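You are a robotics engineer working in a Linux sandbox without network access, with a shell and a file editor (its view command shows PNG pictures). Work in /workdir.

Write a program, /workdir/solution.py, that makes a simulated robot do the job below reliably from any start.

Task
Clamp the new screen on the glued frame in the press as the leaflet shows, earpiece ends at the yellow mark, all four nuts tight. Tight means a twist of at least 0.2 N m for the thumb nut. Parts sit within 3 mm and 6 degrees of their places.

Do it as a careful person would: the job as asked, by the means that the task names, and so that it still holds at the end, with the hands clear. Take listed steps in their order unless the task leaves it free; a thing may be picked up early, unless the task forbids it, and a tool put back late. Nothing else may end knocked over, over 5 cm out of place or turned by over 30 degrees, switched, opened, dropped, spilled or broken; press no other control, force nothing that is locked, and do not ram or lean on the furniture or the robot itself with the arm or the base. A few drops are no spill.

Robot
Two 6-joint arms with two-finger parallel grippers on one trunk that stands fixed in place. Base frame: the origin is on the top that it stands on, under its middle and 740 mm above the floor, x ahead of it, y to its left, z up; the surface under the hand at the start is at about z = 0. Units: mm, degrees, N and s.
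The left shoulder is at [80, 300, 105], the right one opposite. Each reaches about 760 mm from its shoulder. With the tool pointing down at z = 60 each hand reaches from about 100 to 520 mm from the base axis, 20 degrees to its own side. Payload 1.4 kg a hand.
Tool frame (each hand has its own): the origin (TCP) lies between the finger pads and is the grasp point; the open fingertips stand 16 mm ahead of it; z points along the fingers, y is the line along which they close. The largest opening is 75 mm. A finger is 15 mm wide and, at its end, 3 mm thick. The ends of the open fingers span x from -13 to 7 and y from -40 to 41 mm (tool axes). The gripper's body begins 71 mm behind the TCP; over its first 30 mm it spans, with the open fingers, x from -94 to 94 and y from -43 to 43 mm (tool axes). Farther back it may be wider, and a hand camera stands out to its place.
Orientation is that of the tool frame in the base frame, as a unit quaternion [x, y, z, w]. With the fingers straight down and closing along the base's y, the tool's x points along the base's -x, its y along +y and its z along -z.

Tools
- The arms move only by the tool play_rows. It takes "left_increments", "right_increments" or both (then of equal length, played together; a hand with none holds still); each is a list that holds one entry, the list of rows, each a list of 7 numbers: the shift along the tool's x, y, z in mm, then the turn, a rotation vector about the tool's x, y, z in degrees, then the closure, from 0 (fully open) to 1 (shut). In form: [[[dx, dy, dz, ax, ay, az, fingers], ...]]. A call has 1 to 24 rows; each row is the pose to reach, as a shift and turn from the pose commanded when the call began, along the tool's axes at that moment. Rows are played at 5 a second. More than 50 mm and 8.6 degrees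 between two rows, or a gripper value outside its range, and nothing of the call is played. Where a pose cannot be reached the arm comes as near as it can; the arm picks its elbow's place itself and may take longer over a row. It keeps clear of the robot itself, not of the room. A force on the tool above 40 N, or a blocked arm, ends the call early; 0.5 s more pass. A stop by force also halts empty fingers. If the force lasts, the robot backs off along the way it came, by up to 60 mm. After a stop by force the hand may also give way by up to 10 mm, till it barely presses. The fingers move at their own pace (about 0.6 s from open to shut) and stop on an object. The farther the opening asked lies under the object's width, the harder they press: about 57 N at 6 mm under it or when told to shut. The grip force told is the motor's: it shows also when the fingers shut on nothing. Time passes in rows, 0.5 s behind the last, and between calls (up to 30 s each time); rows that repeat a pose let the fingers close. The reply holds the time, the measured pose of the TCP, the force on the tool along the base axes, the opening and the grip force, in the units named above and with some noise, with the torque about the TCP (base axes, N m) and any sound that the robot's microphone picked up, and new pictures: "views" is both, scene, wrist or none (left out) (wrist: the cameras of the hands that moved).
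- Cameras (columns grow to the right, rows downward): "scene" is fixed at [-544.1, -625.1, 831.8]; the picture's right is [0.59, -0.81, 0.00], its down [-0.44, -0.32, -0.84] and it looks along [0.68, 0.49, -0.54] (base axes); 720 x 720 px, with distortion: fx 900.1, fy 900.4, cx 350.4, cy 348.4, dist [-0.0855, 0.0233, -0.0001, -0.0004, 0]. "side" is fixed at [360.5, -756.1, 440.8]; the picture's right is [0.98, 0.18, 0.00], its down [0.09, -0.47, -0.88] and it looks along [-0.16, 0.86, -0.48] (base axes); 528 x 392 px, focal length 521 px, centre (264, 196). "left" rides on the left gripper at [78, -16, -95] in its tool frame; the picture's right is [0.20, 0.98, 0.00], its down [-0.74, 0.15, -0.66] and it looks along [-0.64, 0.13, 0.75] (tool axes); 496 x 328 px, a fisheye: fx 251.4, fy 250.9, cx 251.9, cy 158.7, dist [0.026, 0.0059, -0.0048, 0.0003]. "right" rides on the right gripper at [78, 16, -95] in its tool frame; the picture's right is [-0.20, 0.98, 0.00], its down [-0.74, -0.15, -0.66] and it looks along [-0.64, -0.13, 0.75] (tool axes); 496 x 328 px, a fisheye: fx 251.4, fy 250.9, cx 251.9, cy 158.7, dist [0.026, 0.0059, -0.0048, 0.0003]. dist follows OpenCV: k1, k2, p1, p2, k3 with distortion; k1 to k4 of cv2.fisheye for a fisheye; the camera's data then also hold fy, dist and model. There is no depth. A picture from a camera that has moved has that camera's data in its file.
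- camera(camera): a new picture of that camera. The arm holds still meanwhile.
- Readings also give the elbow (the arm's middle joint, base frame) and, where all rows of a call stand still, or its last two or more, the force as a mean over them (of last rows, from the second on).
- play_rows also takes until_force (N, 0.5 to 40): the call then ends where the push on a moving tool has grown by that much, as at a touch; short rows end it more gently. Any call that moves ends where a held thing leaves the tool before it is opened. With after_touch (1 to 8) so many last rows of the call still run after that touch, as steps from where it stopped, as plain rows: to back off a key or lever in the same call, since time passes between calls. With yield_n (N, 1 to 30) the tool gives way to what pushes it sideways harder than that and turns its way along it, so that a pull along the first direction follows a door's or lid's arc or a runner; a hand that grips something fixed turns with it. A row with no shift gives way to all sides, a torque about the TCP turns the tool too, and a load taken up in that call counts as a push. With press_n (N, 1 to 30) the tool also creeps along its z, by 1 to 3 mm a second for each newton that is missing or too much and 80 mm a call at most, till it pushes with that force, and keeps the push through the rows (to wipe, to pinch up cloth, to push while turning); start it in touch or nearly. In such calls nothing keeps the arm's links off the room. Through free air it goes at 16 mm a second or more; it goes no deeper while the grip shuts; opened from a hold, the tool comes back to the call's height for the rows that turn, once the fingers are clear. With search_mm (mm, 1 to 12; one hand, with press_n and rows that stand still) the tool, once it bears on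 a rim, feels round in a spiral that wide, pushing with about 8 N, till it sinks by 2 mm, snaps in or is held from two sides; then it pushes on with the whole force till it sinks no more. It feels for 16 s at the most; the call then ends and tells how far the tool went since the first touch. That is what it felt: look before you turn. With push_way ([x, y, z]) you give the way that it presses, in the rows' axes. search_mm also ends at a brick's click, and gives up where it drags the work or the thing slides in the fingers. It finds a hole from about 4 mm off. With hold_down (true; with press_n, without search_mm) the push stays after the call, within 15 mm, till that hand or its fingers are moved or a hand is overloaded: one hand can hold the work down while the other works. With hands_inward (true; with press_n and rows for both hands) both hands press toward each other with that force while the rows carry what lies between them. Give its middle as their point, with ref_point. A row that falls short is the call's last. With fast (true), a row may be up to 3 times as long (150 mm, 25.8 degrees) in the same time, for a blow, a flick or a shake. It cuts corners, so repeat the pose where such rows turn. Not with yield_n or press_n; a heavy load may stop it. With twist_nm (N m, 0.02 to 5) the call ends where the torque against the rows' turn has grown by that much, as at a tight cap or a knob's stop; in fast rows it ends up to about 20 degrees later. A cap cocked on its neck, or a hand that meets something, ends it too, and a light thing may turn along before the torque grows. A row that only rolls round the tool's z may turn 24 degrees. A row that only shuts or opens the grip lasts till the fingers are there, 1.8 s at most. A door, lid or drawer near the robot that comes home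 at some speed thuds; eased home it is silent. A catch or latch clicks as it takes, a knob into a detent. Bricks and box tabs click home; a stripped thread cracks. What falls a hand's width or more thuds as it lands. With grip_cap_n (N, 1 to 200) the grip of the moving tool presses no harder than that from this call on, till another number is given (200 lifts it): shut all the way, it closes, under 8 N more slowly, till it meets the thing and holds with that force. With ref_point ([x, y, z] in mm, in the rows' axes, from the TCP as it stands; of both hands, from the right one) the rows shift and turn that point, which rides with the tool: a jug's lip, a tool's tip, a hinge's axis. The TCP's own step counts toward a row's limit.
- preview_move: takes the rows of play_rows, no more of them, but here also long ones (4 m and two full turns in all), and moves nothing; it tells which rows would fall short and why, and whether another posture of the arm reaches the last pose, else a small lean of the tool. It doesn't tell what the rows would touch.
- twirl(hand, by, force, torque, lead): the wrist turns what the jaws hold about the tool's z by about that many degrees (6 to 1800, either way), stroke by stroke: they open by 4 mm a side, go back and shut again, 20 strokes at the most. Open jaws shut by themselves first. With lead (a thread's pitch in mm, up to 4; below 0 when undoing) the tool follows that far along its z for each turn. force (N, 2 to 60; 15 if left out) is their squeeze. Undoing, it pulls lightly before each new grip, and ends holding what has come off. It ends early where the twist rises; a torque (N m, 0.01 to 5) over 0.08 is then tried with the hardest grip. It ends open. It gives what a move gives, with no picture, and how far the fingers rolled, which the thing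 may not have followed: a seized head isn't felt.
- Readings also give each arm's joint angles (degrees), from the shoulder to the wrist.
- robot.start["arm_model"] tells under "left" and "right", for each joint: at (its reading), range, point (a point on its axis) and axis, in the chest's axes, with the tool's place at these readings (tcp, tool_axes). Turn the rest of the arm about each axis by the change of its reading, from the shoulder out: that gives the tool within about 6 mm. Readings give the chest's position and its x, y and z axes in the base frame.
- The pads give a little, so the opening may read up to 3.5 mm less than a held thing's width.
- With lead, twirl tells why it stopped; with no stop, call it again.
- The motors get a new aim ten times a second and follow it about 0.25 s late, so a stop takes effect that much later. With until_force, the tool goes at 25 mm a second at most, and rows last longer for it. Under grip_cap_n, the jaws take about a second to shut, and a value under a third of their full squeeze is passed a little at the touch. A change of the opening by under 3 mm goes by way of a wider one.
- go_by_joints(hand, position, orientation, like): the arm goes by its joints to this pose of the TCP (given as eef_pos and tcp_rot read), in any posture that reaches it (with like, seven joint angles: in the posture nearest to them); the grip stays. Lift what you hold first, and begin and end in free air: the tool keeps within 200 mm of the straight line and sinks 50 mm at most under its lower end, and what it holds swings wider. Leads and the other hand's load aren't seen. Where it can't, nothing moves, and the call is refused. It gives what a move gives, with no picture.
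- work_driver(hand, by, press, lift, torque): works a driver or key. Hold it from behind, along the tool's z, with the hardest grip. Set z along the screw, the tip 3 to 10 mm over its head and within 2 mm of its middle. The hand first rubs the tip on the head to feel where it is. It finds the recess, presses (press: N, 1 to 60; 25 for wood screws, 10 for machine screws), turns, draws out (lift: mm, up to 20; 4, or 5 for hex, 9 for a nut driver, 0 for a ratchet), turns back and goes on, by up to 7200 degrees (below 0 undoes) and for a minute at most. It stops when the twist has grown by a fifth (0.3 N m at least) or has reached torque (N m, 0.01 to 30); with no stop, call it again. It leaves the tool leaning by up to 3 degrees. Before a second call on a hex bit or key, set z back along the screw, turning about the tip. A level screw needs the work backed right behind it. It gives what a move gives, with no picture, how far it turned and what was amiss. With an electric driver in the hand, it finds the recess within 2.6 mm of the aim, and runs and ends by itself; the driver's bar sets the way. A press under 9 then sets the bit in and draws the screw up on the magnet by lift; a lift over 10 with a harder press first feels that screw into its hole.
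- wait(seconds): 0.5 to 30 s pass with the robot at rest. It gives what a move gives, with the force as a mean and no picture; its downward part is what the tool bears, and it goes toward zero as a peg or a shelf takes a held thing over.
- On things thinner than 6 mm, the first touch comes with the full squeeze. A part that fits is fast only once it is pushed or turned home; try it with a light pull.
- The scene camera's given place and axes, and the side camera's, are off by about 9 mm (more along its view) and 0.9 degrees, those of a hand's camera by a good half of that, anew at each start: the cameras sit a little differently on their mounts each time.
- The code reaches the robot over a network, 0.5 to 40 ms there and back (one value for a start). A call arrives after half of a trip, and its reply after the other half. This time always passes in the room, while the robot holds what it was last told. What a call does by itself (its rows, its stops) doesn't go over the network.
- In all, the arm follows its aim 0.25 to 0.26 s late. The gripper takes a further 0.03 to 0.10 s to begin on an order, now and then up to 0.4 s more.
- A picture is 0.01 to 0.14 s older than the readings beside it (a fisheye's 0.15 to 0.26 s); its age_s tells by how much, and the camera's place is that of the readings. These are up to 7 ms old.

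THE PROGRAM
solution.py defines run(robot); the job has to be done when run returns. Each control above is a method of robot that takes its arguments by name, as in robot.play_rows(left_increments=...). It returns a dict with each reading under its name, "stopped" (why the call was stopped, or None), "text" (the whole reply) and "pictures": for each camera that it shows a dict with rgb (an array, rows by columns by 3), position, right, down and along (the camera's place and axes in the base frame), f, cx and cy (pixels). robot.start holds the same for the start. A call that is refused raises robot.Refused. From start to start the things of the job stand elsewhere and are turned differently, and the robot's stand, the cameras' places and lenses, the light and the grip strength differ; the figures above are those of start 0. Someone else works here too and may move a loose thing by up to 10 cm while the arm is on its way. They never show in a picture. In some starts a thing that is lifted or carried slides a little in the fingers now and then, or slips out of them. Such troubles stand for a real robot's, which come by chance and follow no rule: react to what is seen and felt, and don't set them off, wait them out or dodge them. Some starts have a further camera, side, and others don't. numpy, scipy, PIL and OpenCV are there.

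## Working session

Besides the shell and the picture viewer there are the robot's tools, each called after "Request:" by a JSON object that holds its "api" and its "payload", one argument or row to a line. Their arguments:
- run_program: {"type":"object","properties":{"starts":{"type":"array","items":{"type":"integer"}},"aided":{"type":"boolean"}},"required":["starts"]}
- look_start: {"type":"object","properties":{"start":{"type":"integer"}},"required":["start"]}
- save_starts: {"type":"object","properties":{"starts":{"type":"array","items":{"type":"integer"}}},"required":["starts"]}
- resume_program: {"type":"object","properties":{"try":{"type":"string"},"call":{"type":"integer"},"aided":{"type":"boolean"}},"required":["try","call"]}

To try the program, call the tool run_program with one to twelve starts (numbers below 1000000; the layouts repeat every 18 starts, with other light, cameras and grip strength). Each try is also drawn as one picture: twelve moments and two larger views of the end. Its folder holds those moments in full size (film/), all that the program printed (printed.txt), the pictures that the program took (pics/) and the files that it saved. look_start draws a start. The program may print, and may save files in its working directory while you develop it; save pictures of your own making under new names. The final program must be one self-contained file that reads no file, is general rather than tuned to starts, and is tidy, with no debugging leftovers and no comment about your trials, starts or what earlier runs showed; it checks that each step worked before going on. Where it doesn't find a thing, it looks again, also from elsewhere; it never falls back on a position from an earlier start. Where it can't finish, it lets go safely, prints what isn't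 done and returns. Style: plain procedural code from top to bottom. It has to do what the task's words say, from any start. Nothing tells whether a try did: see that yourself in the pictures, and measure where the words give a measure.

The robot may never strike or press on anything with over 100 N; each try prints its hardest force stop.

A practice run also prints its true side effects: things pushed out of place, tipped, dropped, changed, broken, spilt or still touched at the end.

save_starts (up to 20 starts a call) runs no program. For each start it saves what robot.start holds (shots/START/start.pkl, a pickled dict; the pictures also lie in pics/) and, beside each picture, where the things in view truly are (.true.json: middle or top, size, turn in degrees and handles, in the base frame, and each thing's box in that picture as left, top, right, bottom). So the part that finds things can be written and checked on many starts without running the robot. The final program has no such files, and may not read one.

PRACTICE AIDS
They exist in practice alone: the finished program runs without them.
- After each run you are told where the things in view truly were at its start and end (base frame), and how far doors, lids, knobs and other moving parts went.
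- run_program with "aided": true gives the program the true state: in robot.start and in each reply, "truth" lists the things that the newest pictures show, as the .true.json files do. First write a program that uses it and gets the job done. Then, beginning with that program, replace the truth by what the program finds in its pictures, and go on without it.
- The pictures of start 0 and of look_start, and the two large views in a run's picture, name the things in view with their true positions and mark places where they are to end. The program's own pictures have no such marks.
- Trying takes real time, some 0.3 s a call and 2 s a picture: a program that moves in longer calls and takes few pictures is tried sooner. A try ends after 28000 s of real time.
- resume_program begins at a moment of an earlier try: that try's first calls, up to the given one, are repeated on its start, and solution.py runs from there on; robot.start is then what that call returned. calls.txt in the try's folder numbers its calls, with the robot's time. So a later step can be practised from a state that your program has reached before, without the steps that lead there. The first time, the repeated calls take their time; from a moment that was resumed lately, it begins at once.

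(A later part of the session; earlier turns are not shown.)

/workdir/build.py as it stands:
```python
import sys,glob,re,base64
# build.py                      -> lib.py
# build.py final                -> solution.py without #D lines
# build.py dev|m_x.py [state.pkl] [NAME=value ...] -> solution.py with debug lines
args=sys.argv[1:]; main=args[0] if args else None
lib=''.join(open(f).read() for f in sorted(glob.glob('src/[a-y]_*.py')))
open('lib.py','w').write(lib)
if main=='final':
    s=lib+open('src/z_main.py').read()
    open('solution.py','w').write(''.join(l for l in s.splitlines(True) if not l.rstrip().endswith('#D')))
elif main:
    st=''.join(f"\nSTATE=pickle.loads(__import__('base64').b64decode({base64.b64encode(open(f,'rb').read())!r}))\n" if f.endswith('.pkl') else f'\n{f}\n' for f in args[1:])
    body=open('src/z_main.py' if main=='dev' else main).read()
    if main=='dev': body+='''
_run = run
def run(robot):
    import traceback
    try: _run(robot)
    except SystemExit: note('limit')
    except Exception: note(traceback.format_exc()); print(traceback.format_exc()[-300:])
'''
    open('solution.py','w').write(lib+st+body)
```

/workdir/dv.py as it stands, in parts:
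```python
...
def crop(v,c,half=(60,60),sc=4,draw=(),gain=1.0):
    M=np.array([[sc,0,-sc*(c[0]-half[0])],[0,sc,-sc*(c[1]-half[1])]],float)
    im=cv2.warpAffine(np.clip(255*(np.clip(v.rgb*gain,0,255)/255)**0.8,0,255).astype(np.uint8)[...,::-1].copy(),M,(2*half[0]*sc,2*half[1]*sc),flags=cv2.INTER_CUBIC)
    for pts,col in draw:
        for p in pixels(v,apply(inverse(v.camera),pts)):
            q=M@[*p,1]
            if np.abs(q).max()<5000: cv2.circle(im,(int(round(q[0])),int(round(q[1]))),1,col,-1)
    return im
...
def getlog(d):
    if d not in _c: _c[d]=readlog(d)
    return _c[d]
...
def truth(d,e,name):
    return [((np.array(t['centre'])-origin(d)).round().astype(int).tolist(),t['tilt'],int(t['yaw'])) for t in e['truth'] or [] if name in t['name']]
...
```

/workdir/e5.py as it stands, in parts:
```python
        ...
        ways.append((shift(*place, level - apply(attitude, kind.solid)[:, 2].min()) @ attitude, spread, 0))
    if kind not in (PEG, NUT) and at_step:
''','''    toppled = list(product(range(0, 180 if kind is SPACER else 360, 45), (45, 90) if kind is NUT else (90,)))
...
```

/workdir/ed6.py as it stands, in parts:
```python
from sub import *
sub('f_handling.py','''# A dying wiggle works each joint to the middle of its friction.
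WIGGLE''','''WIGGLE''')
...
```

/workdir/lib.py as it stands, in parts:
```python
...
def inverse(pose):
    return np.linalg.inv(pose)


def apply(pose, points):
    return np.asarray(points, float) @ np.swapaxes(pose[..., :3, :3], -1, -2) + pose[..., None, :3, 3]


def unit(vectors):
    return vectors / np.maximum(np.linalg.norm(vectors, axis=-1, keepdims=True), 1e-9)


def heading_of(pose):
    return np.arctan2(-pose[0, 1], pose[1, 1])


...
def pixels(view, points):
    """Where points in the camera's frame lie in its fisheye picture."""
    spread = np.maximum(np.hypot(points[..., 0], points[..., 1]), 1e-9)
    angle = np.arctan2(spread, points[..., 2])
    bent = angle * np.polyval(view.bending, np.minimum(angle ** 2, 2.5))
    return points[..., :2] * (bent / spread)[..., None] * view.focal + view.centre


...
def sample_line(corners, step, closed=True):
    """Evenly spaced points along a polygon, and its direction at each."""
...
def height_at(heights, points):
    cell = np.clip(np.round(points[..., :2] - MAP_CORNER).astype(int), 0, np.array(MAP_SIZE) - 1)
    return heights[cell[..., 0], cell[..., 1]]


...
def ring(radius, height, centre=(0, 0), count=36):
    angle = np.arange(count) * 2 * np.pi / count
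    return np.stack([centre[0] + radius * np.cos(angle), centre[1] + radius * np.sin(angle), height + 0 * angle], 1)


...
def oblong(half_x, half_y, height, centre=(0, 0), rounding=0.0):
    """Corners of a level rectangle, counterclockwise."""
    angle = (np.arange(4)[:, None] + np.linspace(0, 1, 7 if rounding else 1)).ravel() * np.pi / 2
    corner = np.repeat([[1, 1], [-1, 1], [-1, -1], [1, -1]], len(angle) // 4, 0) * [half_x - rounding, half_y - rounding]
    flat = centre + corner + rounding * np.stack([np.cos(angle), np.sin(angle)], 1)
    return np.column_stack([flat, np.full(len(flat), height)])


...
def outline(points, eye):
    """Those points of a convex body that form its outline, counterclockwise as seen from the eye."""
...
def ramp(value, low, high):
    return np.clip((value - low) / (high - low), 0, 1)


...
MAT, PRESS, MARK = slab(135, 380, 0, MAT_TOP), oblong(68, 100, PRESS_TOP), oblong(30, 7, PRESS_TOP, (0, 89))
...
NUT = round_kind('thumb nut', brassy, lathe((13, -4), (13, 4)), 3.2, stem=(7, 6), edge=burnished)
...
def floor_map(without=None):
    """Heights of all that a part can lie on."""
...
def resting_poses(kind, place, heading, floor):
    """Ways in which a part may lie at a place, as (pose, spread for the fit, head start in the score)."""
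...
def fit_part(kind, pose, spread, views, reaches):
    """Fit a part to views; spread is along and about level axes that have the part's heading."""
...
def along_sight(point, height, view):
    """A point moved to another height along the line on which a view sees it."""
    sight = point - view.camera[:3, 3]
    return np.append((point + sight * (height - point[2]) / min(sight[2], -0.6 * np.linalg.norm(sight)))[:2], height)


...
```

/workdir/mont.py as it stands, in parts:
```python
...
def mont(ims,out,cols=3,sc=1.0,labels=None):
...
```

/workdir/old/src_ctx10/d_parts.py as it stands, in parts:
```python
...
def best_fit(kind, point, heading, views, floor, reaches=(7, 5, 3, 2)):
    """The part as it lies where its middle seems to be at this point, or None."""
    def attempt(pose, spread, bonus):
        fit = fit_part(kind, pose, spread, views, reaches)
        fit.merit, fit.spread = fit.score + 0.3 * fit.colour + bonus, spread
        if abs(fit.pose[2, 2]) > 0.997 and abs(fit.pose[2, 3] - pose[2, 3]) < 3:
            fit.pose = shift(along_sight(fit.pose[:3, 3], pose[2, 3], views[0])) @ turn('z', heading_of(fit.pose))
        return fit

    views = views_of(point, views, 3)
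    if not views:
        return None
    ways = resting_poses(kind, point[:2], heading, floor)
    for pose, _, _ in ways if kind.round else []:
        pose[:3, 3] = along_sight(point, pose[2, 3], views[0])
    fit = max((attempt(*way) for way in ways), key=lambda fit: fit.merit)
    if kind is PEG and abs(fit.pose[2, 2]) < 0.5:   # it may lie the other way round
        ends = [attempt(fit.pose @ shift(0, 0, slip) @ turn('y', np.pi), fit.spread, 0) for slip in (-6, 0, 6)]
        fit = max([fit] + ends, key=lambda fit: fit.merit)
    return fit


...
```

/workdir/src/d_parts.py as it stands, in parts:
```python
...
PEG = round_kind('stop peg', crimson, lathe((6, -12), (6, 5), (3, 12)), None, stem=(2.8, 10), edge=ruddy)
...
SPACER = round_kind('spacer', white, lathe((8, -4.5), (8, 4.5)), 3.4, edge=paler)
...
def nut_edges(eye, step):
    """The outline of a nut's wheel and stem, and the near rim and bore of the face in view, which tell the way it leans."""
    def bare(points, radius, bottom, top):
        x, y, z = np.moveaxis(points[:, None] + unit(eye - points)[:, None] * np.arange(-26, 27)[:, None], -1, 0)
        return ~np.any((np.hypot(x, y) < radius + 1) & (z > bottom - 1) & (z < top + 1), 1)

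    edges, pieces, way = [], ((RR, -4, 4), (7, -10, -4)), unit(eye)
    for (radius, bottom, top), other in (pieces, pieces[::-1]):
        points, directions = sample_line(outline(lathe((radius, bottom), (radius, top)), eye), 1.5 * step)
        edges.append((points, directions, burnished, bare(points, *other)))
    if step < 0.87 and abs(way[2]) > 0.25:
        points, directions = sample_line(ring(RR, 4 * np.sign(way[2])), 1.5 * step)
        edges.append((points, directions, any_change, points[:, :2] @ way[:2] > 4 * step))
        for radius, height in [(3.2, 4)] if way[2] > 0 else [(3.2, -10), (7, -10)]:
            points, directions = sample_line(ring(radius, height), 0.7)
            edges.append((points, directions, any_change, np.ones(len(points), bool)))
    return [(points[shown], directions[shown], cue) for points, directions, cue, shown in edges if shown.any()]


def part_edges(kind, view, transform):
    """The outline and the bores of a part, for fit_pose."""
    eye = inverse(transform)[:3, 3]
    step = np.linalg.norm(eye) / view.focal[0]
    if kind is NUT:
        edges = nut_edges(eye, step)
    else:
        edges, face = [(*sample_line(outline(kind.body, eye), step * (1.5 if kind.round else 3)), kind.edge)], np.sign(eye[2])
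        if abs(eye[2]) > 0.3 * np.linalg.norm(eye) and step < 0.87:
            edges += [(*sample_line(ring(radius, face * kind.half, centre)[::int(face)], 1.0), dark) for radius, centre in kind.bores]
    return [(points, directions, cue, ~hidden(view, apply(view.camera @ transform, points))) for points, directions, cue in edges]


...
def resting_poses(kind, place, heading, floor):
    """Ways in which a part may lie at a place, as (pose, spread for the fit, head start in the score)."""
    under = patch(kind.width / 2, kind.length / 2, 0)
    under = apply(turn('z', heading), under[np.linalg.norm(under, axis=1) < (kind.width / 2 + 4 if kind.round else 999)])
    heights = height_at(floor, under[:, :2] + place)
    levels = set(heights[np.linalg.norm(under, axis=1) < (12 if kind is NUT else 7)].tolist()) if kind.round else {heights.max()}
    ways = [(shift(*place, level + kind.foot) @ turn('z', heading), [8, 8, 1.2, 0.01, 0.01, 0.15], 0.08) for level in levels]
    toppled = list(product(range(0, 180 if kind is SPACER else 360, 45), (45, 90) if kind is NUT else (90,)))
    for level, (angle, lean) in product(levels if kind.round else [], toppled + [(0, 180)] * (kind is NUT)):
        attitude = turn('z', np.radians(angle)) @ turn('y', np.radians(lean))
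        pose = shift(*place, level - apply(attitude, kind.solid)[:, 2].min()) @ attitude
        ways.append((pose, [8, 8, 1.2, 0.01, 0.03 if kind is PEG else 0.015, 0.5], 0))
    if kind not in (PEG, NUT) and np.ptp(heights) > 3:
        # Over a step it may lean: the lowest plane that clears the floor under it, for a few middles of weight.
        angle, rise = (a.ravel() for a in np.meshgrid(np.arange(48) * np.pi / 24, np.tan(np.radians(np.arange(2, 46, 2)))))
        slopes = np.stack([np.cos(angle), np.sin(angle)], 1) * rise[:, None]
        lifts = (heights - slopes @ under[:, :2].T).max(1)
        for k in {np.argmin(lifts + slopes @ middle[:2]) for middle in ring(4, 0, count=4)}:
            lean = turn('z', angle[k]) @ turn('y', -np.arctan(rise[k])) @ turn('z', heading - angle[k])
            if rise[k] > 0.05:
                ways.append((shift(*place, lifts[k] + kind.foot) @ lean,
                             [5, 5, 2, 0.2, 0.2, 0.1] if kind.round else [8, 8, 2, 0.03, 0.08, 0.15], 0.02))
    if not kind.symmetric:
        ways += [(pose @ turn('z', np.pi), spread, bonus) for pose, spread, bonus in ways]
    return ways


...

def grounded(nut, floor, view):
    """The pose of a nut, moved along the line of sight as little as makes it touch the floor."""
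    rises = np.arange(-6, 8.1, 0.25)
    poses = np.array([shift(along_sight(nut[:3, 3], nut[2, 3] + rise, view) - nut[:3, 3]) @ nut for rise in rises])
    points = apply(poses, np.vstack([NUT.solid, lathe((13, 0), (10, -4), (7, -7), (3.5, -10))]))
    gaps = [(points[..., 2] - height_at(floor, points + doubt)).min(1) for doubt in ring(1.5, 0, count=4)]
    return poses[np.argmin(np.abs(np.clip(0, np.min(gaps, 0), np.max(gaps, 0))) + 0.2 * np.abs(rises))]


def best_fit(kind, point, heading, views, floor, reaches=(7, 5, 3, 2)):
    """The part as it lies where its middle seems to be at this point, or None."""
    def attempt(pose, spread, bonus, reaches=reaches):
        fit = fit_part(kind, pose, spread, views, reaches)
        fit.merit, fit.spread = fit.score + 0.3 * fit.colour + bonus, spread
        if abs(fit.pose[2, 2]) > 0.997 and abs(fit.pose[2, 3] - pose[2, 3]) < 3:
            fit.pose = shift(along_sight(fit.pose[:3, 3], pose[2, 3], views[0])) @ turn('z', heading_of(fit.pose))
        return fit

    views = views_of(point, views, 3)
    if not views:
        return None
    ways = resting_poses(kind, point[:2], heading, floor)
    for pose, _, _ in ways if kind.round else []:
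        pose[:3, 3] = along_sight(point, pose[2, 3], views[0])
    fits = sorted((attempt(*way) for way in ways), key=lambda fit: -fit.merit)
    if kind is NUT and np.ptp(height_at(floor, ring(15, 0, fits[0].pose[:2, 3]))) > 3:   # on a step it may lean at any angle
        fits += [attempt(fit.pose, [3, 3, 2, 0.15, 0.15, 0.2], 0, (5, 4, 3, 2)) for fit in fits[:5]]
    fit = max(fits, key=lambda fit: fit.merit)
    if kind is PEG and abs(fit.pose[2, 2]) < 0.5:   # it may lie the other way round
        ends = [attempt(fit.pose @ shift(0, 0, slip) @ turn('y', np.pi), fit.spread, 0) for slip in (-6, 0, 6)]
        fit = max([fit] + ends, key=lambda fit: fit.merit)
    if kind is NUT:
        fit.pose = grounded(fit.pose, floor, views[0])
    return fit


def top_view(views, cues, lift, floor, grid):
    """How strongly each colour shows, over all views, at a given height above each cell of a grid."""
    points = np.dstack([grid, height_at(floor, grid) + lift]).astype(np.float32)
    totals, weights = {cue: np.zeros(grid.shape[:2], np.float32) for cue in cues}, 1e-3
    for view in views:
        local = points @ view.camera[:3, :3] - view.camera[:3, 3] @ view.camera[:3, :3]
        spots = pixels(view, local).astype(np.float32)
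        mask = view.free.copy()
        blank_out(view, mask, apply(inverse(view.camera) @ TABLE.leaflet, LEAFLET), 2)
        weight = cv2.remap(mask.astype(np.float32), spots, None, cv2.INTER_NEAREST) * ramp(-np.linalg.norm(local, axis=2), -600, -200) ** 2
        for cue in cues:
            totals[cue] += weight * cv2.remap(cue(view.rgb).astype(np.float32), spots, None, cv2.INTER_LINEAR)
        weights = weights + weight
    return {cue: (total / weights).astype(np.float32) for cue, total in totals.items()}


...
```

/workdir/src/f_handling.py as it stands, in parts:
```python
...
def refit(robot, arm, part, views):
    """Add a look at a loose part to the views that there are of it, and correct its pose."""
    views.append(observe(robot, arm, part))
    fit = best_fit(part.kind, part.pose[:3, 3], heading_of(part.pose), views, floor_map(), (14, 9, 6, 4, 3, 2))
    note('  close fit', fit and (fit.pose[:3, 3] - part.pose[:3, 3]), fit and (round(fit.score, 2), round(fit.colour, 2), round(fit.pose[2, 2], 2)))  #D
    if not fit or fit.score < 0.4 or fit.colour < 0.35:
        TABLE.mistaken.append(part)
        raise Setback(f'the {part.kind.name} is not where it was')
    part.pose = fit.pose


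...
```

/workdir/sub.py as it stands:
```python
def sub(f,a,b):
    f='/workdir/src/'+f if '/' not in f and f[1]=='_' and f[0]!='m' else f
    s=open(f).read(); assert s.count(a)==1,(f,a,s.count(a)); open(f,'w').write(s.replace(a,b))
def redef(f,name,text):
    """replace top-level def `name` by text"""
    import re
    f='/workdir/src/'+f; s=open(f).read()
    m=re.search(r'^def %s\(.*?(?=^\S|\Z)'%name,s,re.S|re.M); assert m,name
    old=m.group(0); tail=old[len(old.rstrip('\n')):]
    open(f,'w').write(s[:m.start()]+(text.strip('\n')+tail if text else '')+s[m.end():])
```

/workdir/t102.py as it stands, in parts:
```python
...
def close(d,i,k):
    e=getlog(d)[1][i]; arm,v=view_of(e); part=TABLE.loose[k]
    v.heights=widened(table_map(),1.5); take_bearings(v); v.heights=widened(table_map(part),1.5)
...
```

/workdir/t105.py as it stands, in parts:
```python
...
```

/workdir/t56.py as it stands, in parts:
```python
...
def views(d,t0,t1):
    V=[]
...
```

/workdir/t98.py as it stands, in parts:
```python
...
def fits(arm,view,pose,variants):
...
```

```bash
cd /workdir && sed -i 's/((RR, -4, 4)/((12.8, -4, 4)/; s/ring(RR, 4 \*/ring(12.8, 4 */' src/d_parts.py && python build.py && time OMP_NUM_THREADS=1 python t105.py
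```

```text
018_start15 1025 0.83 lean 50 az -177 [-145.1  -78.1   12.6] dz 3.0 bias 0.20 view 6 []
018_start15 1035 0.82 lean 44 az 178 [-144.7  -77.6   13.5] dz 0.0 bias -0.13 view 59 []
018_start15 1040 0.83 lean 46 az -179 [-144.7  -77.5   14.3] dz -2.2 bias -0.23 view 61 []
018_start15 1165 0.86 lean 11 az 179 [-145.7 -368.1   11.1] dz -3.0 bias -0.29 view 49 []
018_start15 1169 0.78 lean 12 az 177 [-136.1 -357.8   17.9] dz 6.5 bias -0.09 view 68 []
018_start3 981 0.64 lean 46 az -180 [-144.8 -138.    12.1] dz 1.2 bias 0.26 view 20 []
018_start3 990 0.71 lean 47 az -179 [-144.2 -135.9   13.2] dz 0.0 bias -0.02 view 63 []
018_start3 999 0.88 lean 35 az 169 [-146.5 -138.3   12.4] dz 2.5 bias 0.30 view 30 []
018_start9 1721 0.78 lean 43 az 179 [-145.6 -296.1   13.5] dz -2.5 bias -0.26 view 58 []
018_start9 1724 0.76 lean 42 az 178 [-145.7 -296.6   13.5] dz -3.0 bias -0.31 view 53 []
020_start11 1139 0.52 lean 54 az -95 [ -67.8 -376.3   19.7] dz 7.0 bias 0.01 view 110 []
020_start11 1229 0.53 lean 50 az -97 [ -67.7 -376.2   19.8] dz 8.0 bias 0.03 view 108 []
020_start11 1234 0.82 lean 11 az -105 [ -69.3 -385.    17.3] dz 7.8 bias -0.01 view 21 []
020_start11 1238 0.42 lean 0 az 0 [ -69.5 -386.1   12. ] dz 2.0 bias 0.30 view 50 []
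020_start11 1300 0.80 lean 41 az 179 [-144.8 -208.9   14.5] dz -1.8 bias -0.27 view 61 []
020_start13 1446 0.80 lean 10 az -175 [-147.  -111.6   11.1] dz 1.8 bias 0.19 view 21 []
020_start13 1454 0.83 lean 12 az 167 [-146.3 -111.3   11.2] dz 1.8 bias -0.11 view 24 []
020_start13 1461 0.64 lean 11 az -177 [-147.2 -111.5   11.1] dz 2.8 bias 0.10 view 23 []
020_start13 1464 0.73 lean 11 az 180 [-147.7 -111.7   11.3] dz -0.2 bias -0.00 view 37 []
020_start15 856 0.77 lean 46 az -179 [-144.5  -78.9   13.5] dz 0.0 bias -0.08 view 61 []
020_start15 963 0.96 lean 10 az 166 [-142.6 -367.7   12. ] dz 6.7 bias 0.21 view 5 []
020_start16 1445 0.47 lean 45 az -139 [-131.9 -293.7   19.9] dz 3.0 bias -0.20 view 13 []
020_start4 1069 0.23 lean 44 az 79 [ 88.9 489.2  12.2] dz -0.2 bias 0.26 view 87 []
020_start9 1765 0.81 lean 43 az 179 [-144.9 -296.4   13.3] dz 0.0 bias -0.21 view 58 []
023_start21 1232 0.84 lean 49 az -179 [-144.4 -137.2   13.5] dz 0.0 bias -0.02 view 59 []
023_start27 1142 0.78 lean 42 az -179 [-144.6 -296.    14.5] dz -1.5 bias -0.39 view 59 []
023_start28 1007 0.84 lean 90 az 180 [-151.  -200.3   13.1] dz 0.0 bias -0.06 view 94 []
023_start28 1106 0.72 lean 43 az 179 [-145.5 -145.6   12.1] dz 1.2 bias 0.21 view 26 []
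023_start28 1270 0.76 lean 91 az -180 [-152.1 -201.2   13.1] dz -0.5 bias -0.14 view 49 []
023_start28 1633 0.81 lean 91 az -90 [-202.1   -1.6   13.1] dz -0.2 bias 0.03 view 59 []
023_start28 1731 0.70 lean 91 az -90 [-201.8   -1.6   13.1] dz 0.5 bias -0.03 view 102 []
023_start28 1830 0.76 lean 91 az -90 [-202.1   -1.9   13.1] dz -0.8 bias -0.04 view 42 []
023_start28 1926 0.34 lean 45 az 168 [ 54.2 532.7  12.1] dz -0.2 bias -0.03 view 52 []
023_start28 2102 0.79 lean 91 az -90 [-202.2   -2.2   13.2] dz -0.8 bias -0.08 view 42 []
023_start34 942 0.91 lean 11 az 167 [-129.7 -293.    17.7] dz 8.0 bias 0.25 view 4 []
023_start34 999 0.45 lean 91 az -59 [-129.4 -289.6   18.9] dz 8.0 bias 0.02 view 118 []
023_start35 962 0.02 lean 0 az 0 [ -54.  -298.8   18. ] dz 0.0 bias 0.00 view 39 []
real	1m22.142s
user	1m21.380s
sys	0m0.694s
```

```bash
cd /workdir && cat > t104.py <<'E'
from t102 import *
ims=[];lab=[]
for d,i,k,name in out:
    if name!='thumb nut': continue
    t=getlog(d)[1][i]['t']
    if (d,round(t)) in [('018_start15',1169),('020_start11',1139),('020_start11',1238),('020_start16',1445),('023_start34',999),('020_start11',1234)]:
        e,arm,v,part=close(d,i,k); point=part.pose[:3,3]; R=[]
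        for pose,spread,bonus in lib.resting_poses(NUT,point[:2],0,floor_map()):
            pose[:3,3]=along_sight(point,pose[2,3],v)
            f=lib.fit_part(NUT,pose,spread,[v],(14,9,6,4,3,2)); g=lib.fit_part(NUT,f.pose,[3,3,2,.15,.15,.2],[v],(5,4,3,2))
            h=lib.fit_part(NUT,pose,[8,8,3,.15,.15,.5],[v],(14,9,6,4,3,2))
            R.append((round(max(g.score,h.score),2),round(f.score,2),round(g.score,2),round(h.score,2),round(np.degrees(np.arccos(pose[2,2]))),round(pose[2,3]),'->',*[(round(np.degrees(np.arccos(x.pose[2,2]))),round(np.degrees(np.arctan2(x.pose[1,2],x.pose[0,2]))),(x.pose[:3,3]).round().astype(int).tolist()) for x in (g,h)]))
        print(d,t,point.round(),round(np.degrees(np.arccos(part.pose[2,2]))),len(R),v.fit.matched,v.fit.sighted); [print('   ',*r) for r in sorted(R)[::-1][:3]]
        ims.append(crop(v,pixels(v,apply(inverse(v.camera),[point]))[0],(55,50),3,[(sample_line(outline(MAT,v.camera[:3,3]),2)[0],(0,0,255)),(sample_line(oblong(135,380,8),2)[0],(0,255,0))])); lab.append(f'{d} {t:.0f}')
mont(ims,'v/a.png',3,1,lab)
E
OMP_NUM_THREADS=1 python t104.py
```

```text
018_start15 1169.1 [-145. -370.   10.] 0 36 10 11
    0.77 0.34 0.77 0.77 0 10 -> (12, 177, [-140, -366, 12]) (12, 177, [-141, -366, 12])
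    0.77 0.33 0.77 0.77 0 18 -> (12, 177, [-140, -365, 12]) (12, 177, [-140, -365, 12])
    0.5 0.48 0.5 0.5 45 12 -> (48, -130, [-140, -366, 10]) (48, -130, [-140, -366, 11])
020_start11 1138.9 [ -70. -390.   10.] 0 36 31 34
    0.72 0.28 0.51 0.72 45 12 -> (55, -95, [-69, -385, 13]) (11, -88, [-69, -386, 13])
    0.67 0.43 0.47 0.67 0 10 -> (3, -178, [-69, -385, 12]) (11, -88, [-69, -387, 13])
    0.65 0.43 0.42 0.65 0 18 -> (2, 18, [-69, -381, 14]) (11, -89, [-69, -385, 14])
020_start11 1234.0 [ -69. -386.   13.] 47 36 38 47
    0.82 0.72 0.82 0.81 0 10 -> (11, -105, [-70, -386, 10]) (11, -106, [-70, -386, 9])
    0.82 0.46 0.7 0.82 45 12 -> (13, -40, [-70, -386, 12]) (14, -88, [-70, -386, 11])
    0.82 0.36 0.51 0.82 45 12 -> (29, -92, [-70, -387, 12]) (14, -96, [-70, -386, 11])
020_start11 1238.2 [ -70. -388.   10.] 0 36 31 33
    0.82 0.25 0.27 0.82 45 12 -> (35, -136, [-70, -389, 12]) (12, -94, [-70, -388, 13])
    0.81 0.27 0.3 0.81 45 12 -> (44, -57, [-70, -388, 12]) (12, -92, [-70, -388, 13])
    0.75 0.31 0.45 0.75 45 20 -> (62, -96, [-70, -388, 12]) (11, -93, [-69, -386, 14])
020_start16 1444.9 [-134. -292.   10.] 0 36 139 155
    0.81 0.25 0.27 0.81 45 12 -> (43, -11, [-126, -290, 11]) (1, 35, [-128, -292, 17])
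    0.52 0.22 0.52 0.29 45 20 -> (6, -11, [-130, -293, 17]) (21, -5, [-130, -293, 17])
    0.49 0.42 0.47 0.49 45 20 -> (45, -139, [-129, -292, 17]) (94, -158, [-132, -294, 19])
023_start34 999.3 [-128. -294.   10.] 0 36 33 40
    0.45 0.41 0.45 0.42 90 13 -> (91, -59, [-133, -299, 11]) (82, -61, [-131, -295, 14])
    0.45 0.38 0.41 0.45 90 13 -> (84, 114, [-133, -295, 12]) (78, 114, [-134, -297, 11])
    0.45 0.36 0.41 0.45 45 20 -> (65, -118, [-128, -291, 20]) (71, -111, [-129, -292, 19])
```

View /workdir/v/a.png

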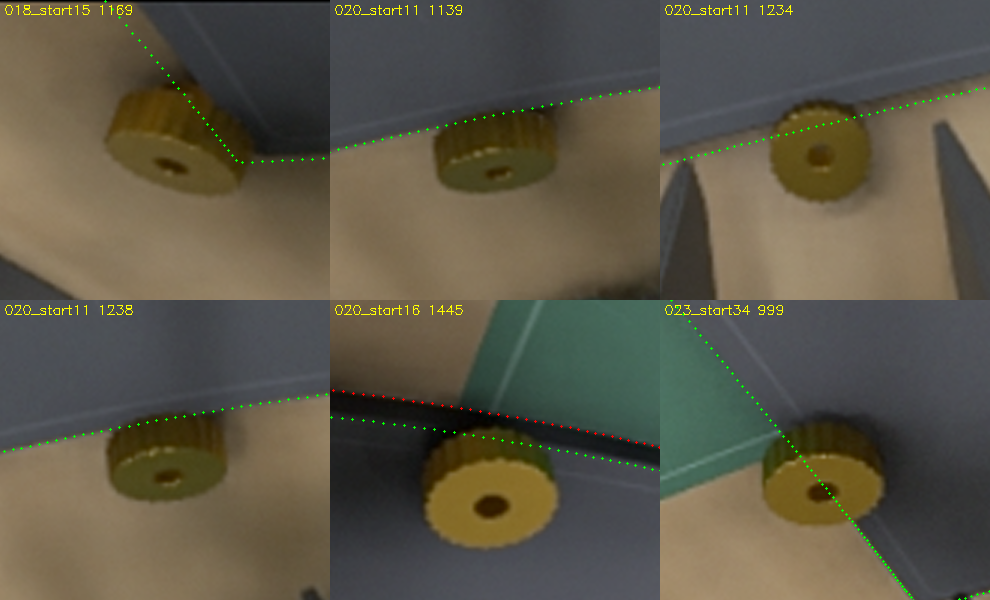

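```bash
cd /workdir && cat > e6.py <<'E'
from sub import *
redef('d_parts.py','grounded','')
sub('d_parts.py','''    if kind is NUT:
        fit.pose = grounded(fit.pose, floor, views[0])
''','')
sub('d_parts.py','''    fits = sorted((attempt(*way) for way in ways), key=lambda fit: -fit.merit)
    if kind is NUT and np.ptp(height_at(floor, ring(15, 0, fits[0].pose[:2, 3]))) > 3:   # on a step it may lean at any angle
        fits += [attempt(fit.pose, [3, 3, 2, 0.15, 0.15, 0.2], 0, (5, 4, 3, 2)) for fit in fits[:5]]
    fit = max(fits, key=lambda fit: fit.merit)
''','''    fit = max((attempt(*way) for way in ways), key=lambda fit: fit.merit)
''')
sub('d_parts.py','def attempt(pose, spread, bonus, reaches=reaches):','def attempt(pose, spread, bonus):')
sub('d_parts.py','''    toppled = list(product(range(0, 180 if kind is SPACER else 360, 45), (45, 90) if kind is NUT else (90,)))
''','''    at_step = np.ptp(heights) > 3
    leans = [90] if kind is not NUT else [11, 45, 90] if at_step else [45, 90]
    toppled = list(product(range(0, 180 if kind is SPACER else 360, 45), leans))
''')
sub('d_parts.py',"    if kind not in (PEG, NUT) and np.ptp(heights) > 3:","    if kind not in (PEG, NUT) and at_step:")
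sub('d_parts.py','''    edges, pieces, way = [], ((12.8, -4, 4), (7, -10, -4)), unit(eye)
''','''    edges, way = [], unit(eye)
    pieces = (12.8 - 0.4 * ramp(abs(way[2]), 0.8, 1), -4, 4), (7, -10, -4)   # from straight above its ridges hardly show
''')
sub('f_handling.py','''    fit = best_fit(part.kind, part.pose[:3, 3], heading_of(part.pose), views, floor_map(), (14, 9, 6, 4, 3, 2))
''','''    fit = close_fit(part, views)
''')
sub('d_parts.py','''def top_view(''','''def close_fit(part, views):
    """A loose part as close looks show it; where the first fit is poor, a second one starts from it."""
    fit = best_fit(part.kind, part.pose[:3, 3], heading_of(part.pose), views, floor_map(), (14, 9, 6, 4, 3, 2))
    if fit and fit.score < 0.7:
        again = best_fit(part.kind, fit.pose[:3, 3], heading_of(fit.pose), views, floor_map(), (14, 9, 6, 4, 3, 2))
        fit = again if again and again.merit > fit.merit else fit
    return fit


def top_view(''')
E
python e6.py && python build.py && cat > t105.py <<'E'
from t102 import *
for d,i,k,name in out:
    if name!='thumb nut': continue
    e,arm,v,part=close(d,i,k)
    f=close_fit(part,[v])
    if not f: continue
    lean=np.degrees(np.arccos(np.clip(f.pose[2,2],-1,1)))
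    if lean>1 or f.score<0.66:
        print(d,round(e['t']),f'{f.score:.2f} lean {lean:.0f} az {np.degrees(np.arctan2(f.pose[1,2],f.pose[0,2])):.0f}',f.pose[:3,3].round(1),f"bias {f.bias:.2f} view {np.degrees(np.arccos(unit((inverse(f.pose)@v.camera)[:3,3])[2])):.0f}")
E
time OMP_NUM_THREADS=1 python t105.py
```

```text
018_start15 1025 0.78 lean 46 az -177 [-144.3  -78.    11.8] bias 0.22 view 10
018_start15 1035 0.81 lean 44 az 177 [-144.9  -77.9   12.6] bias -0.02 view 59
018_start15 1040 0.82 lean 46 az -179 [-143.7  -76.7   18.5] bias -0.43 view 60
018_start15 1165 0.86 lean 11 az 179 [-146.3 -366.8   12.2] bias -0.03 view 49
018_start15 1169 0.78 lean 12 az 178 [-140.7 -366.    11.5] bias -0.10 view 68
018_start3 981 0.66 lean 45 az 178 [-145.1 -138.1   11.9] bias 0.33 view 21
018_start3 990 0.68 lean 46 az -179 [-144.4 -136.2   12.5] bias -0.09 view 62
018_start3 999 0.72 lean 46 az 179 [-144.7 -137.8   11.7] bias 0.28 view 18
018_start9 1721 0.76 lean 44 az 179 [-145.9 -296.5   12.3] bias 0.06 view 59
018_start9 1724 0.74 lean 45 az 178 [-146.1 -296.9   12.3] bias -0.00 view 55
020_start11 1139 0.75 lean 11 az -92 [ -69.7 -388.    12.2] bias -0.09 view 67
020_start11 1229 0.73 lean 11 az -94 [ -70.1 -389.5   11.3] bias -0.14 view 69
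020_start11 1238 0.81 lean 11 az -94 [ -69.8 -388.4   12.1] bias -0.11 view 61
020_start11 1300 0.71 lean 44 az -178 [-145.5 -209.6   12.8] bias 0.17 view 64
020_start13 1446 0.80 lean 10 az -180 [-147.2 -111.7   11.4] bias 0.20 view 20
020_start13 1454 0.82 lean 11 az 179 [-146.3 -111.1   11.4] bias -0.04 view 26
020_start13 1461 0.65 lean 45 az 178 [-144.8 -111.2   10.9] bias -0.20 view 12
020_start13 1464 0.73 lean 11 az 180 [-148.1 -111.8   11.6] bias -0.03 view 37
020_start15 856 0.76 lean 45 az 179 [-144.6  -78.9   12.5] bias -0.08 view 59
020_start15 963 0.94 lean 11 az 149 [-142.6 -367.8   11.8] bias 0.12 view 6
020_start4 1069 0.30 lean 45 az 109 [ 82.8 486.2  12.9] bias 0.23 view 83
020_start9 1765 0.78 lean 45 az 179 [-145.1 -296.6   12.6] bias -0.08 view 60
023_start21 1232 0.79 lean 47 az -179 [-143.5 -136.7   18.9] bias -0.53 view 57
023_start27 1142 0.72 lean 44 az -179 [-145.2 -296.7   12.6] bias -0.03 view 61
023_start28 1007 0.84 lean 90 az 180 [-151.  -200.3   13.1] bias -0.06 view 94
023_start28 1106 0.69 lean 44 az 179 [-143.5 -146.    11. ] bias 0.22 view 24
023_start28 1270 0.76 lean 91 az -180 [-152.6 -201.2   13.6] bias -0.14 view 49
023_start28 1633 0.81 lean 91 az -90 [-202.1   -1.8   13.4] bias 0.03 view 59
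023_start28 1731 0.70 lean 91 az -90 [-201.8   -1.7   12.6] bias -0.03 view 102
023_start28 1830 0.76 lean 91 az -90 [-202.2   -2.7   13.9] bias -0.04 view 42
023_start28 1926 0.34 lean 45 az 168 [ 54.2 532.5  12.4] bias -0.03 view 52
023_start28 2102 0.79 lean 91 az -90 [-202.3   -3.    13.9] bias -0.08 view 42
023_start34 942 0.91 lean 11 az -178 [-128.3 -293.5   12. ] bias 0.39 view 6
023_start35 962 0.03 lean 0 az 0 [ -53.9 -298.8   18. ] bias 0.00 view 39
real	1m39.454s
user	1m38.678s
sys	0m0.638s
```

```bash
cd /workdir && cat > e7.py <<'E'
from sub import *
sub('d_parts.py','''        fit.merit, fit.spread = fit.score + 0.3 * fit.colour + bonus, spread
''','''        fit.merit, fit.spread = fit.score + 0.3 * fit.colour + bonus, spread
        if kind is NUT:   # at a wrong height it looks too large or too small, or seems to be sunk in the mat
            sunk = fit.pose[2, 3] < height_at(floor, ring(3, 0, fit.pose[:2, 3])).min() + 7
            fit.merit -= 0.4 * fit.bias ** 2 + 0.3 * sunk
''')
E
python e7.py && python build.py && (OMP_NUM_THREADS=1 python t105.py | cut -c1-75 > v/o1.txt &) ; cat > t107.py <<'E'
from t102 import *
ims=[];lab=[];S=[]
for d,i,k,name in out:
    if name!='spacer': continue
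    e,arm,v,part=close(d,i,k)
    f0=best_fit(SPACER,part.pose[:3,3],0,[v],floor_map(),(14,9,6,4,3,2)); f=close_fit(part,[v])
    if not f: continue
    S.append(f.score)
    if f0.score<0.55 or f0.colour<0.45:
        pts=np.vstack([apply(f.pose,x[0])[::2] for x in part_edges(SPACER,v,inverse(v.camera)@f.pose)])
        print(d,round(e['t']),part.pose[:3,3].round(),f'{f0.score:.2f} {f0.colour:.2f} -> {f.score:.2f} {f.colour:.2f}',f.pose[2,2].round(2),truth(d,e,'spacer'))
        ims.append(crop(v,pixels(v,apply(inverse(v.camera),[part.pose[:3,3]]))[0],(48,42),2,[(pts,(0,0,255))])); lab.append(f"{d[1:3]}_{d[9:]} {e['t']:.0f} {f.score:.2f} {f.colour:.2f}")
print(np.sort(S).round(2))
mont(ims,'v/a.png',6,1,lab)
E
OMP_NUM_THREADS=1 python t107.py; sleep 45; cat v/o1.txt; cat t60.py
```

```text
018_start0 958 [  92. -334.   12.] 0.83 0.41 -> 0.84 0.41 1.0 [([90, -335, 13], 0, -45), ([-51, -38, 65], 0, -169), ([51, -38, 65], 0, -118), ([-52, 38, 65], 0, 144)]
018_start15 765 [-196. -200.    4.] 0.00 0.00 -> 0.00 0.00 1.0 [([-181, -129, 5], 0, 50), ([-52, -38, 65], 0, -44), ([70, -123, 13], 0, 5), ([-185, -296, 5], 0, -173)]
018_start15 863 [-185. -296.    9.] 0.50 0.59 -> 0.73 0.57 1.0 [([-181, -129, 5], 0, 50), ([-52, -38, 65], 0, -44), ([70, -123, 13], 0, 5), ([-185, -296, 5], 0, -173)]
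018_start2 639 [-145. -145.    8.] 0.71 0.43 -> 0.71 0.43 -0.0 [([220, -246, 5], 0, -148), ([-124, -322, 13], 0, 51), ([-145, -146, 7], 90, -91), ([-166, -186, 5], 0, -142)]
018_start5 1019 [-172. -417.    4.] 0.55 0.60 -> 0.55 0.60 1.0 [([-52, 38, 67], 1, -142), ([-171, -419, 5], 0, 107), ([-165, -369, 5], 0, 65), ([-51, -38, 66], 1, 101)]
018_start7 746 [126. -26.  12.] 0.87 0.44 -> 0.87 0.46 1.0 [([-51, 38, 65], 0, -103), ([-142, -343, 8], 38, 11), ([125, -26, 13], 0, -33), ([-51, -38, 65], 0, 67)]
018_start9 1582 [ 141. -407.    4.] 0.54 0.58 -> 0.54 0.58 1.0 [([-51, 38, 65], 0, -25), ([-52, -39, 65], 0, -113), ([140, -408, 5], 0, -93), ([53, -37, 65], 0, -126)]
020_start0 634 [-117. -389.    4.] 0.50 0.60 -> 0.49 0.60 1.0 [([90, -335, 13], 0, -45), ([-117, -389, 5], 0, 43), ([-121, -331, 13], 0, -145), ([7, -388, 8], 42, -1)]
020_start11 740 [93. 14. 17.] 0.53 0.42 -> 0.53 0.42 0.0 [([92, 14, 13], 0, -56), ([-181, -81, 5], 0, -98), ([-121, -271, 13], 0, 24), ([-135, -408, 5], 0, -20)]
020_start11 775 [-190.    0.    9.] 0.30 0.86 -> 0.93 1.00 1.0 [([-175, 8, 5], 0, 140), ([-181, -81, 5], 0, -98), ([-121, -271, 13], 0, 24), ([-135, -408, 5], 0, -20)]
020_start13 1114 [  82. -426.    4.] 0.62 0.40 -> 0.63 0.41 1.0 [([121, -338, 13], 0, -130), ([-52, -38, 65], 0, -75), ([80, -426, 5], 0, -130), ([-51, 38, 65], 0, -73)]
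020_start13 1148 [ 123. -338.   12.] 0.69 0.43 -> 0.69 0.43 1.0 [([121, -338, 13], 0, -130), ([-52, -38, 65], 0, -75), ([52, -37, 65], 0, -97), ([-51, 38, 65], 0, -73)]
020_start13 1266 [103. 240.  22.] 0.21 0.33 -> 0.19 0.33 0.58 [([121, -338, 13], 0, -130), ([-52, -38, 65], 0, -75), ([52, -37, 65], 0, -97), ([-51, 38, 65], 0, -73)]
020_start6 1067 [ 122. -100.   12.] 0.83 0.41 -> 0.83 0.41 1.0 [([-133, -6, 13], 0, -83), ([-51, 38, 65], 0, -11), ([121, -100, 13], 0, -76), ([-52, -37, 65], 0, -142)]
020_start6 1115 [-122.   -4.    4.] 0.34 0.23 -> 0.34 0.36 -0.0 [([-133, -6, 13], 0, -83), ([-51, 38, 65], 0, -11), ([52, 39, 65], 0, -94), ([-52, -37, 65], 0, -142)]
020_start6 1212 [-133.   -6.   12.] 0.83 0.43 -> 0.83 0.43 1.0 [([-133, -6, 13], 0, -83), ([-51, 38, 65], 0, -11), ([52, 39, 65], 0, -94), ([-52, -37, 65], 0, -142)]
020_start8 853 [ -91. -103.   16.] 0.54 0.60 -> 0.55 0.60 1.0 [([-218, -316, 5], 0, 37), ([-52, -38, 66], 1, 8), ([-91, -21, 13], 0, 158), ([-91, -103, 13], 0, -176)]
020_start9 952 [ 142. -409.    4.] 0.61 0.32 -> 0.61 0.32 1.0 [([-51, 38, 64], 3, -19), ([-52, -39, 64], 3, -163), ([140, -408, 5], 0, -93), ([52, -38, 69], 3, -135)]
020_start9 1058 [107. 169.  20.] 0.46 1.00 -> 0.45 0.90 0.01 [([-51, 38, 64], 3, -19), ([-52, -39, 64], 3, -163), ([140, -408, 5], 0, -93), ([52, -38, 69], 3, -135)]
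020_start9 1070 [107. 170.  16.] 0.42 0.82 -> 0.42 0.82 0.01 [([-51, 38, 64], 3, -19), ([-52, -39, 64], 3, -163), ([140, -408, 5], 0, -93), ([52, -38, 69], 3, -135)]
020_start9 1077 [111. 168.  16.] 0.42 0.43 -> 0.43 0.42 0.84 [([-51, 38, 64], 3, -19), ([-52, -39, 64], 3, -163), ([140, -408, 5], 0, -93), ([52, -38, 69], 3, -135)]
020_start9 1082 [108. 183.  19.] 0.42 0.44 -> 0.42 0.44 0.0 [([-51, 38, 64], 3, -19), ([-52, -39, 64], 3, -163), ([140, -408, 5], 0, -93), ([52, -38, 69], 3, -135)]
020_start9 1094 [116. 174.  11.] 0.49 0.90 -> 0.50 0.91 0.01 [([-51, 38, 64], 3, -19), ([-52, -39, 64], 3, -163), ([140, -408, 5], 0, -93), ([52, -38, 69], 3, -135)]
020_start9 1131 [ 95. 193.  12.] 0.09 0.06 -> 0.59 0.99 0.46 [([-51, 38, 64], 3, -19), ([-52, -39, 64], 3, -163), ([140, -408, 5], 0, -93), ([52, -38, 69], 3, -135)]
020_start9 1241 [110. 239.  16.] 0.36 0.27 -> 0.36 0.27 0.0 [([-51, 38, 64], 3, -19), ([-52, -39, 64], 3, -163), ([140, -408, 5], 0, -93), ([52, -38, 69], 3, -135)]
020_start9 1337 [-114.  241.   19.] 0.34 0.51 -> 0.24 0.43 0.64 [([-51, 38, 64], 3, -19), ([-52, -39, 64], 3, -163), ([140, -408, 5], 0, -93), ([52, -38, 69], 3, -135)]
020_start9 1442 [105. 168.  23.] 0.54 0.97 -> 0.54 0.97 0.01 [([-51, 38, 64], 3, -19), ([-52, -39, 64], 3, -163), ([140, -408, 5], 0, -93), ([52, -38, 69], 3, -135)]
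020_start9 1454 [101. 170.  16.] 0.43 0.86 -> 0.55 0.86 -0.13 [([-51, 38, 64], 3, -19), ([-52, -39, 64], 3, -163), ([140, -408, 5], 0, -93), ([52, -38, 69], 3, -135)]
020_start9 1473 [100. 168.  15.] 0.32 0.94 -> 0.50 0.97 -0.16 [([-51, 38, 64], 3, -19), ([-52, -39, 64], 3, -163), ([140, -408, 5], 0, -93), ([52, -38, 69], 3, -135)]
023_start21 754 [-106. -246.   12.] 0.78 0.44 -> 0.77 0.44 1.0 [([-105, -246, 13], 0, -69), ([112, -62, 13], 0, -26), ([2, -402, 5], 0, 120), ([200, -294, 5], 0, -162)]
023_start21 802 [113. -62.  12.] 0.81 0.33 -> 0.81 0.33 1.0 [([-51, -38, 65], 0, -116), ([112, -62, 13], 0, -26), ([2, -402, 5], 0, 120), ([200, -294, 5], 0, -162)]
023_start21 902 [113. -62.  12.] 0.83 0.38 -> 0.83 0.36 1.0 [([-51, -38, 65], 0, -116), ([112, -62, 13], 0, -26), ([2, -402, 5], 0, 120), ([200, -294, 5], 0, -162)]
023_start21 986 [ 202. -294.    4.] 0.64 0.26 -> 0.64 0.26 1.0 [([-52, -38, 65], 0, -116), ([-52, 38, 65], 0, -3), ([51, -37, 65], 0, 86), ([200, -294, 5], 0, -162)]
023_start21 1083 [ 202. -294.    4.] 0.63 0.40 -> 0.64 0.40 1.0 [([-52, -38, 65], 0, -116), ([-52, 38, 65], 0, -3), ([51, -37, 65], 0, 86), ([200, -294, 5], 0, -162)]
023_start28 869 [  80. -438.    4.] 0.00 0.00 -> 0.00 0.00 1.0 [([9, -409, 5], 0, -143), ([-51, 38, 65], 0, -111), ([52, -38, 65], 0, -59), ([-52, -38, 65], 0, -109)]
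023_start30 942 [-106.  -65.   12.] 0.86 0.35 -> 0.86 0.35 1.0 [([-185, -423, 5], 0, -80), ([-264, -314, 5], 0, -176), ([43, -379, 13], 0, 24), ([-106, -65, 13], 0, -18)]
023_start30 1076 [-106.  -65.   12.] 0.84 0.28 -> 0.85 0.28 1.0 [([-185, -423, 5], 0, -80), ([-264, -314, 5], 0, -176), ([43, -379, 13], 0, 24), ([-106, -65, 13], 0, -18)]
023_start30 1223 [-185. -421.    4.] 0.00 0.00 -> 0.00 0.00 1.0 [([-97, -404, 5], 0, -87), ([-51, -38, 65], 0, 111), ([43, -379, 13], 0, 24), ([-106, -65, 13], 0, -18)]
023_start30 1320 [ -98. -402.    4.] 0.66 0.44 -> 0.66 0.44 1.0 [([-97, -404, 5], 0, -87), ([-51, -38, 65], 0, 111), ([43, -379, 13], 0, 24), ([-106, -65, 13], 0, -18)]
023_start30 1371 [  44. -377.   12.] 0.85 0.43 -> 0.85 0.43 1.0 [([-52, 39, 65], 0, 70), ([-51, -38, 65], 0, 111), ([43, -379, 13], 0, 24), ([-106, -65, 13], 0, -18)]
023_start30 1476 [ 88. 174.  12.] 0.22 0.44 -> 0.22 0.44 -0.0 [([-52, 39, 65], 0, 70), ([-51, -38, 65], 0, 111), ([51, -38, 65], 0, 40), ([-106, -65, 13], 0, -18)]
023_start30 1593 [112. 168.  15.] 0.37 0.45 -> 0.36 0.44 0.85 [([-52, 39, 65], 0, 70), ([-51, -38, 65], 0, 111), ([51, -38, 65], 0, 40), ([-106, -65, 13], 0, -18)]
023_start30 1694 [   7. -353.   26.] 0.50 0.90 -> 0.54 0.89 0.0 [([-52, 39, 65], 0, 70), ([-51, -38, 65], 0, 111), ([51, -38, 65], 0, 40), ([-106, -65, 13], 0, -18)]
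023_start30 1723 [  12. -356.   22.] 0.24 0.96 -> 0.24 0.99 -0.0 [([-52, 39, 65], 0, 70), ([-51, -38, 65], 0, 111), ([51, -38, 65], 0, 40), ([-106, -65, 13], 0, -18)]
023_start30 1824 [110. 241.  20.] 0.18 0.24 -> 0.55 0.36 0.83 [([-52, 39, 65], 0, 70), ([-51, -38, 65], 0, 111), ([51, -38, 65], 0, 40), ([-106, -65, 13], 0, -18)]
023_start30 1934 [-120.  -26.   17.] 0.19 0.09 -> 0.18 0.09 1.0 [([-52, 39, 65], 0, 70), ([-51, -38, 65], 0, 111), ([51, -38, 65], 0, 40), ([-106, -65, 13], 0, -18)]
023_start30 2035 [-114.  240.   20.] 0.44 0.54 -> 0.28 0.37 0.0 [([-52, 39, 65], 0, 70), ([-51, -38, 65], 0, 111), ([51, -38, 65], 0, 40), ([-106, -65, 13], 0, -18)]
[0.   0.   0.   0.18 0.19 0.22 0.24 0.24 0.28 0.34 0.36 0.36 0.42 0.42 0.43 0.45 0.49 0.5  0.5  0.53 0.54 0.54 0.54 0.55 0.55 0.55 0.55 0.55 0.57 0.57 0.57 0.57 0.59 0.59 0.59 0.59 0.59 0.61 0.61
 0.61 0.63 0.63 0.63 0.63 0.63 0.64 0.64 0.64 0.64 0.64 0.65 0.65 0.65 0.66 0.66 0.66 0.66 0.67 0.67 0.67 0.68 0.68 0.69 0.69 0.69 0.69 0.7  0.71 0.71 0.71 0.71 0.72 0.72 0.72 0.72 0.73 0.73 0.73
 0.73 0.75 0.75 0.75 0.75 0.75 0.75 0.75 0.76 0.76 0.76 0.76 0.77 0.77 0.77 0.77 0.78 0.78 0.78 0.78 0.79 0.79 0.79 0.79 0.79 0.8  0.8  0.8  0.8  0.8  0.8  0.8  0.8  0.81 0.81 0.81 0.81 0.82 0.82
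 0.82 0.83 0.83 0.83 0.83 0.83 0.83 0.83 0.84 0.84 0.84 0.84 0.84 0.84 0.84 0.84 0.85 0.85 0.85 0.85 0.85 0.86 0.86 0.86 0.86 0.86 0.87 0.87 0.87 0.87 0.88 0.88 0.88 0.88 0.89 0.89 0.9  0.9  0.9
 0.92 0.93 0.93 0.94]
# finder regression against truth on the surveyed layouts
from off import *
import sys
D=pickle.load(open('v/survey.pkl','rb')); L0=TABLE.leaflet; R={}
for s,(arms,V,tr,O) in D.items():
    lib.ARMS[:]=arms; TABLE.leaflet=L0; TABLE.loose=[]; TABLE.placed=[]; find_leaflet(V); find_parts(V)
    R[s]=(TABLE.leaflet,[(KINDS.index(p.kind),p.pose,p.merit) for p in TABLE.loose]); bad=[]
    for t in tr:
        k=[k for k in KINDS if t['name'].startswith(k.name)]
        if not k: continue
        c=[p for p in TABLE.loose if p.kind is k[0]]; p=min(c,key=lambda p:np.linalg.norm(p.pose[:2,3]-t['c'][:2])); d=np.linalg.norm(p.pose[:2,3]-t['c'][:2]); tl=np.degrees(np.arccos(abs(p.pose[2,2]))); tt=min(t['tilt'],180-t['tilt'])
        if d>7 or abs(tl-tt)>10: bad.append((k[0].name[-5:],t['c'].round().astype(int).tolist(),round(d),round(tl),tt,round(p.score,2)))
    print(s,[sum(p.kind is k for p in TABLE.loose) for k in KINDS],[min([round(float(p.score),2) for p in TABLE.loose if p.kind is k]+[9]) for k in (PEG,SPACER,NUT)],str(bad).replace('np.float64',''))
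if len(sys.argv)>1: pickle.dump(R,open('v/found.pkl','wb'))
```

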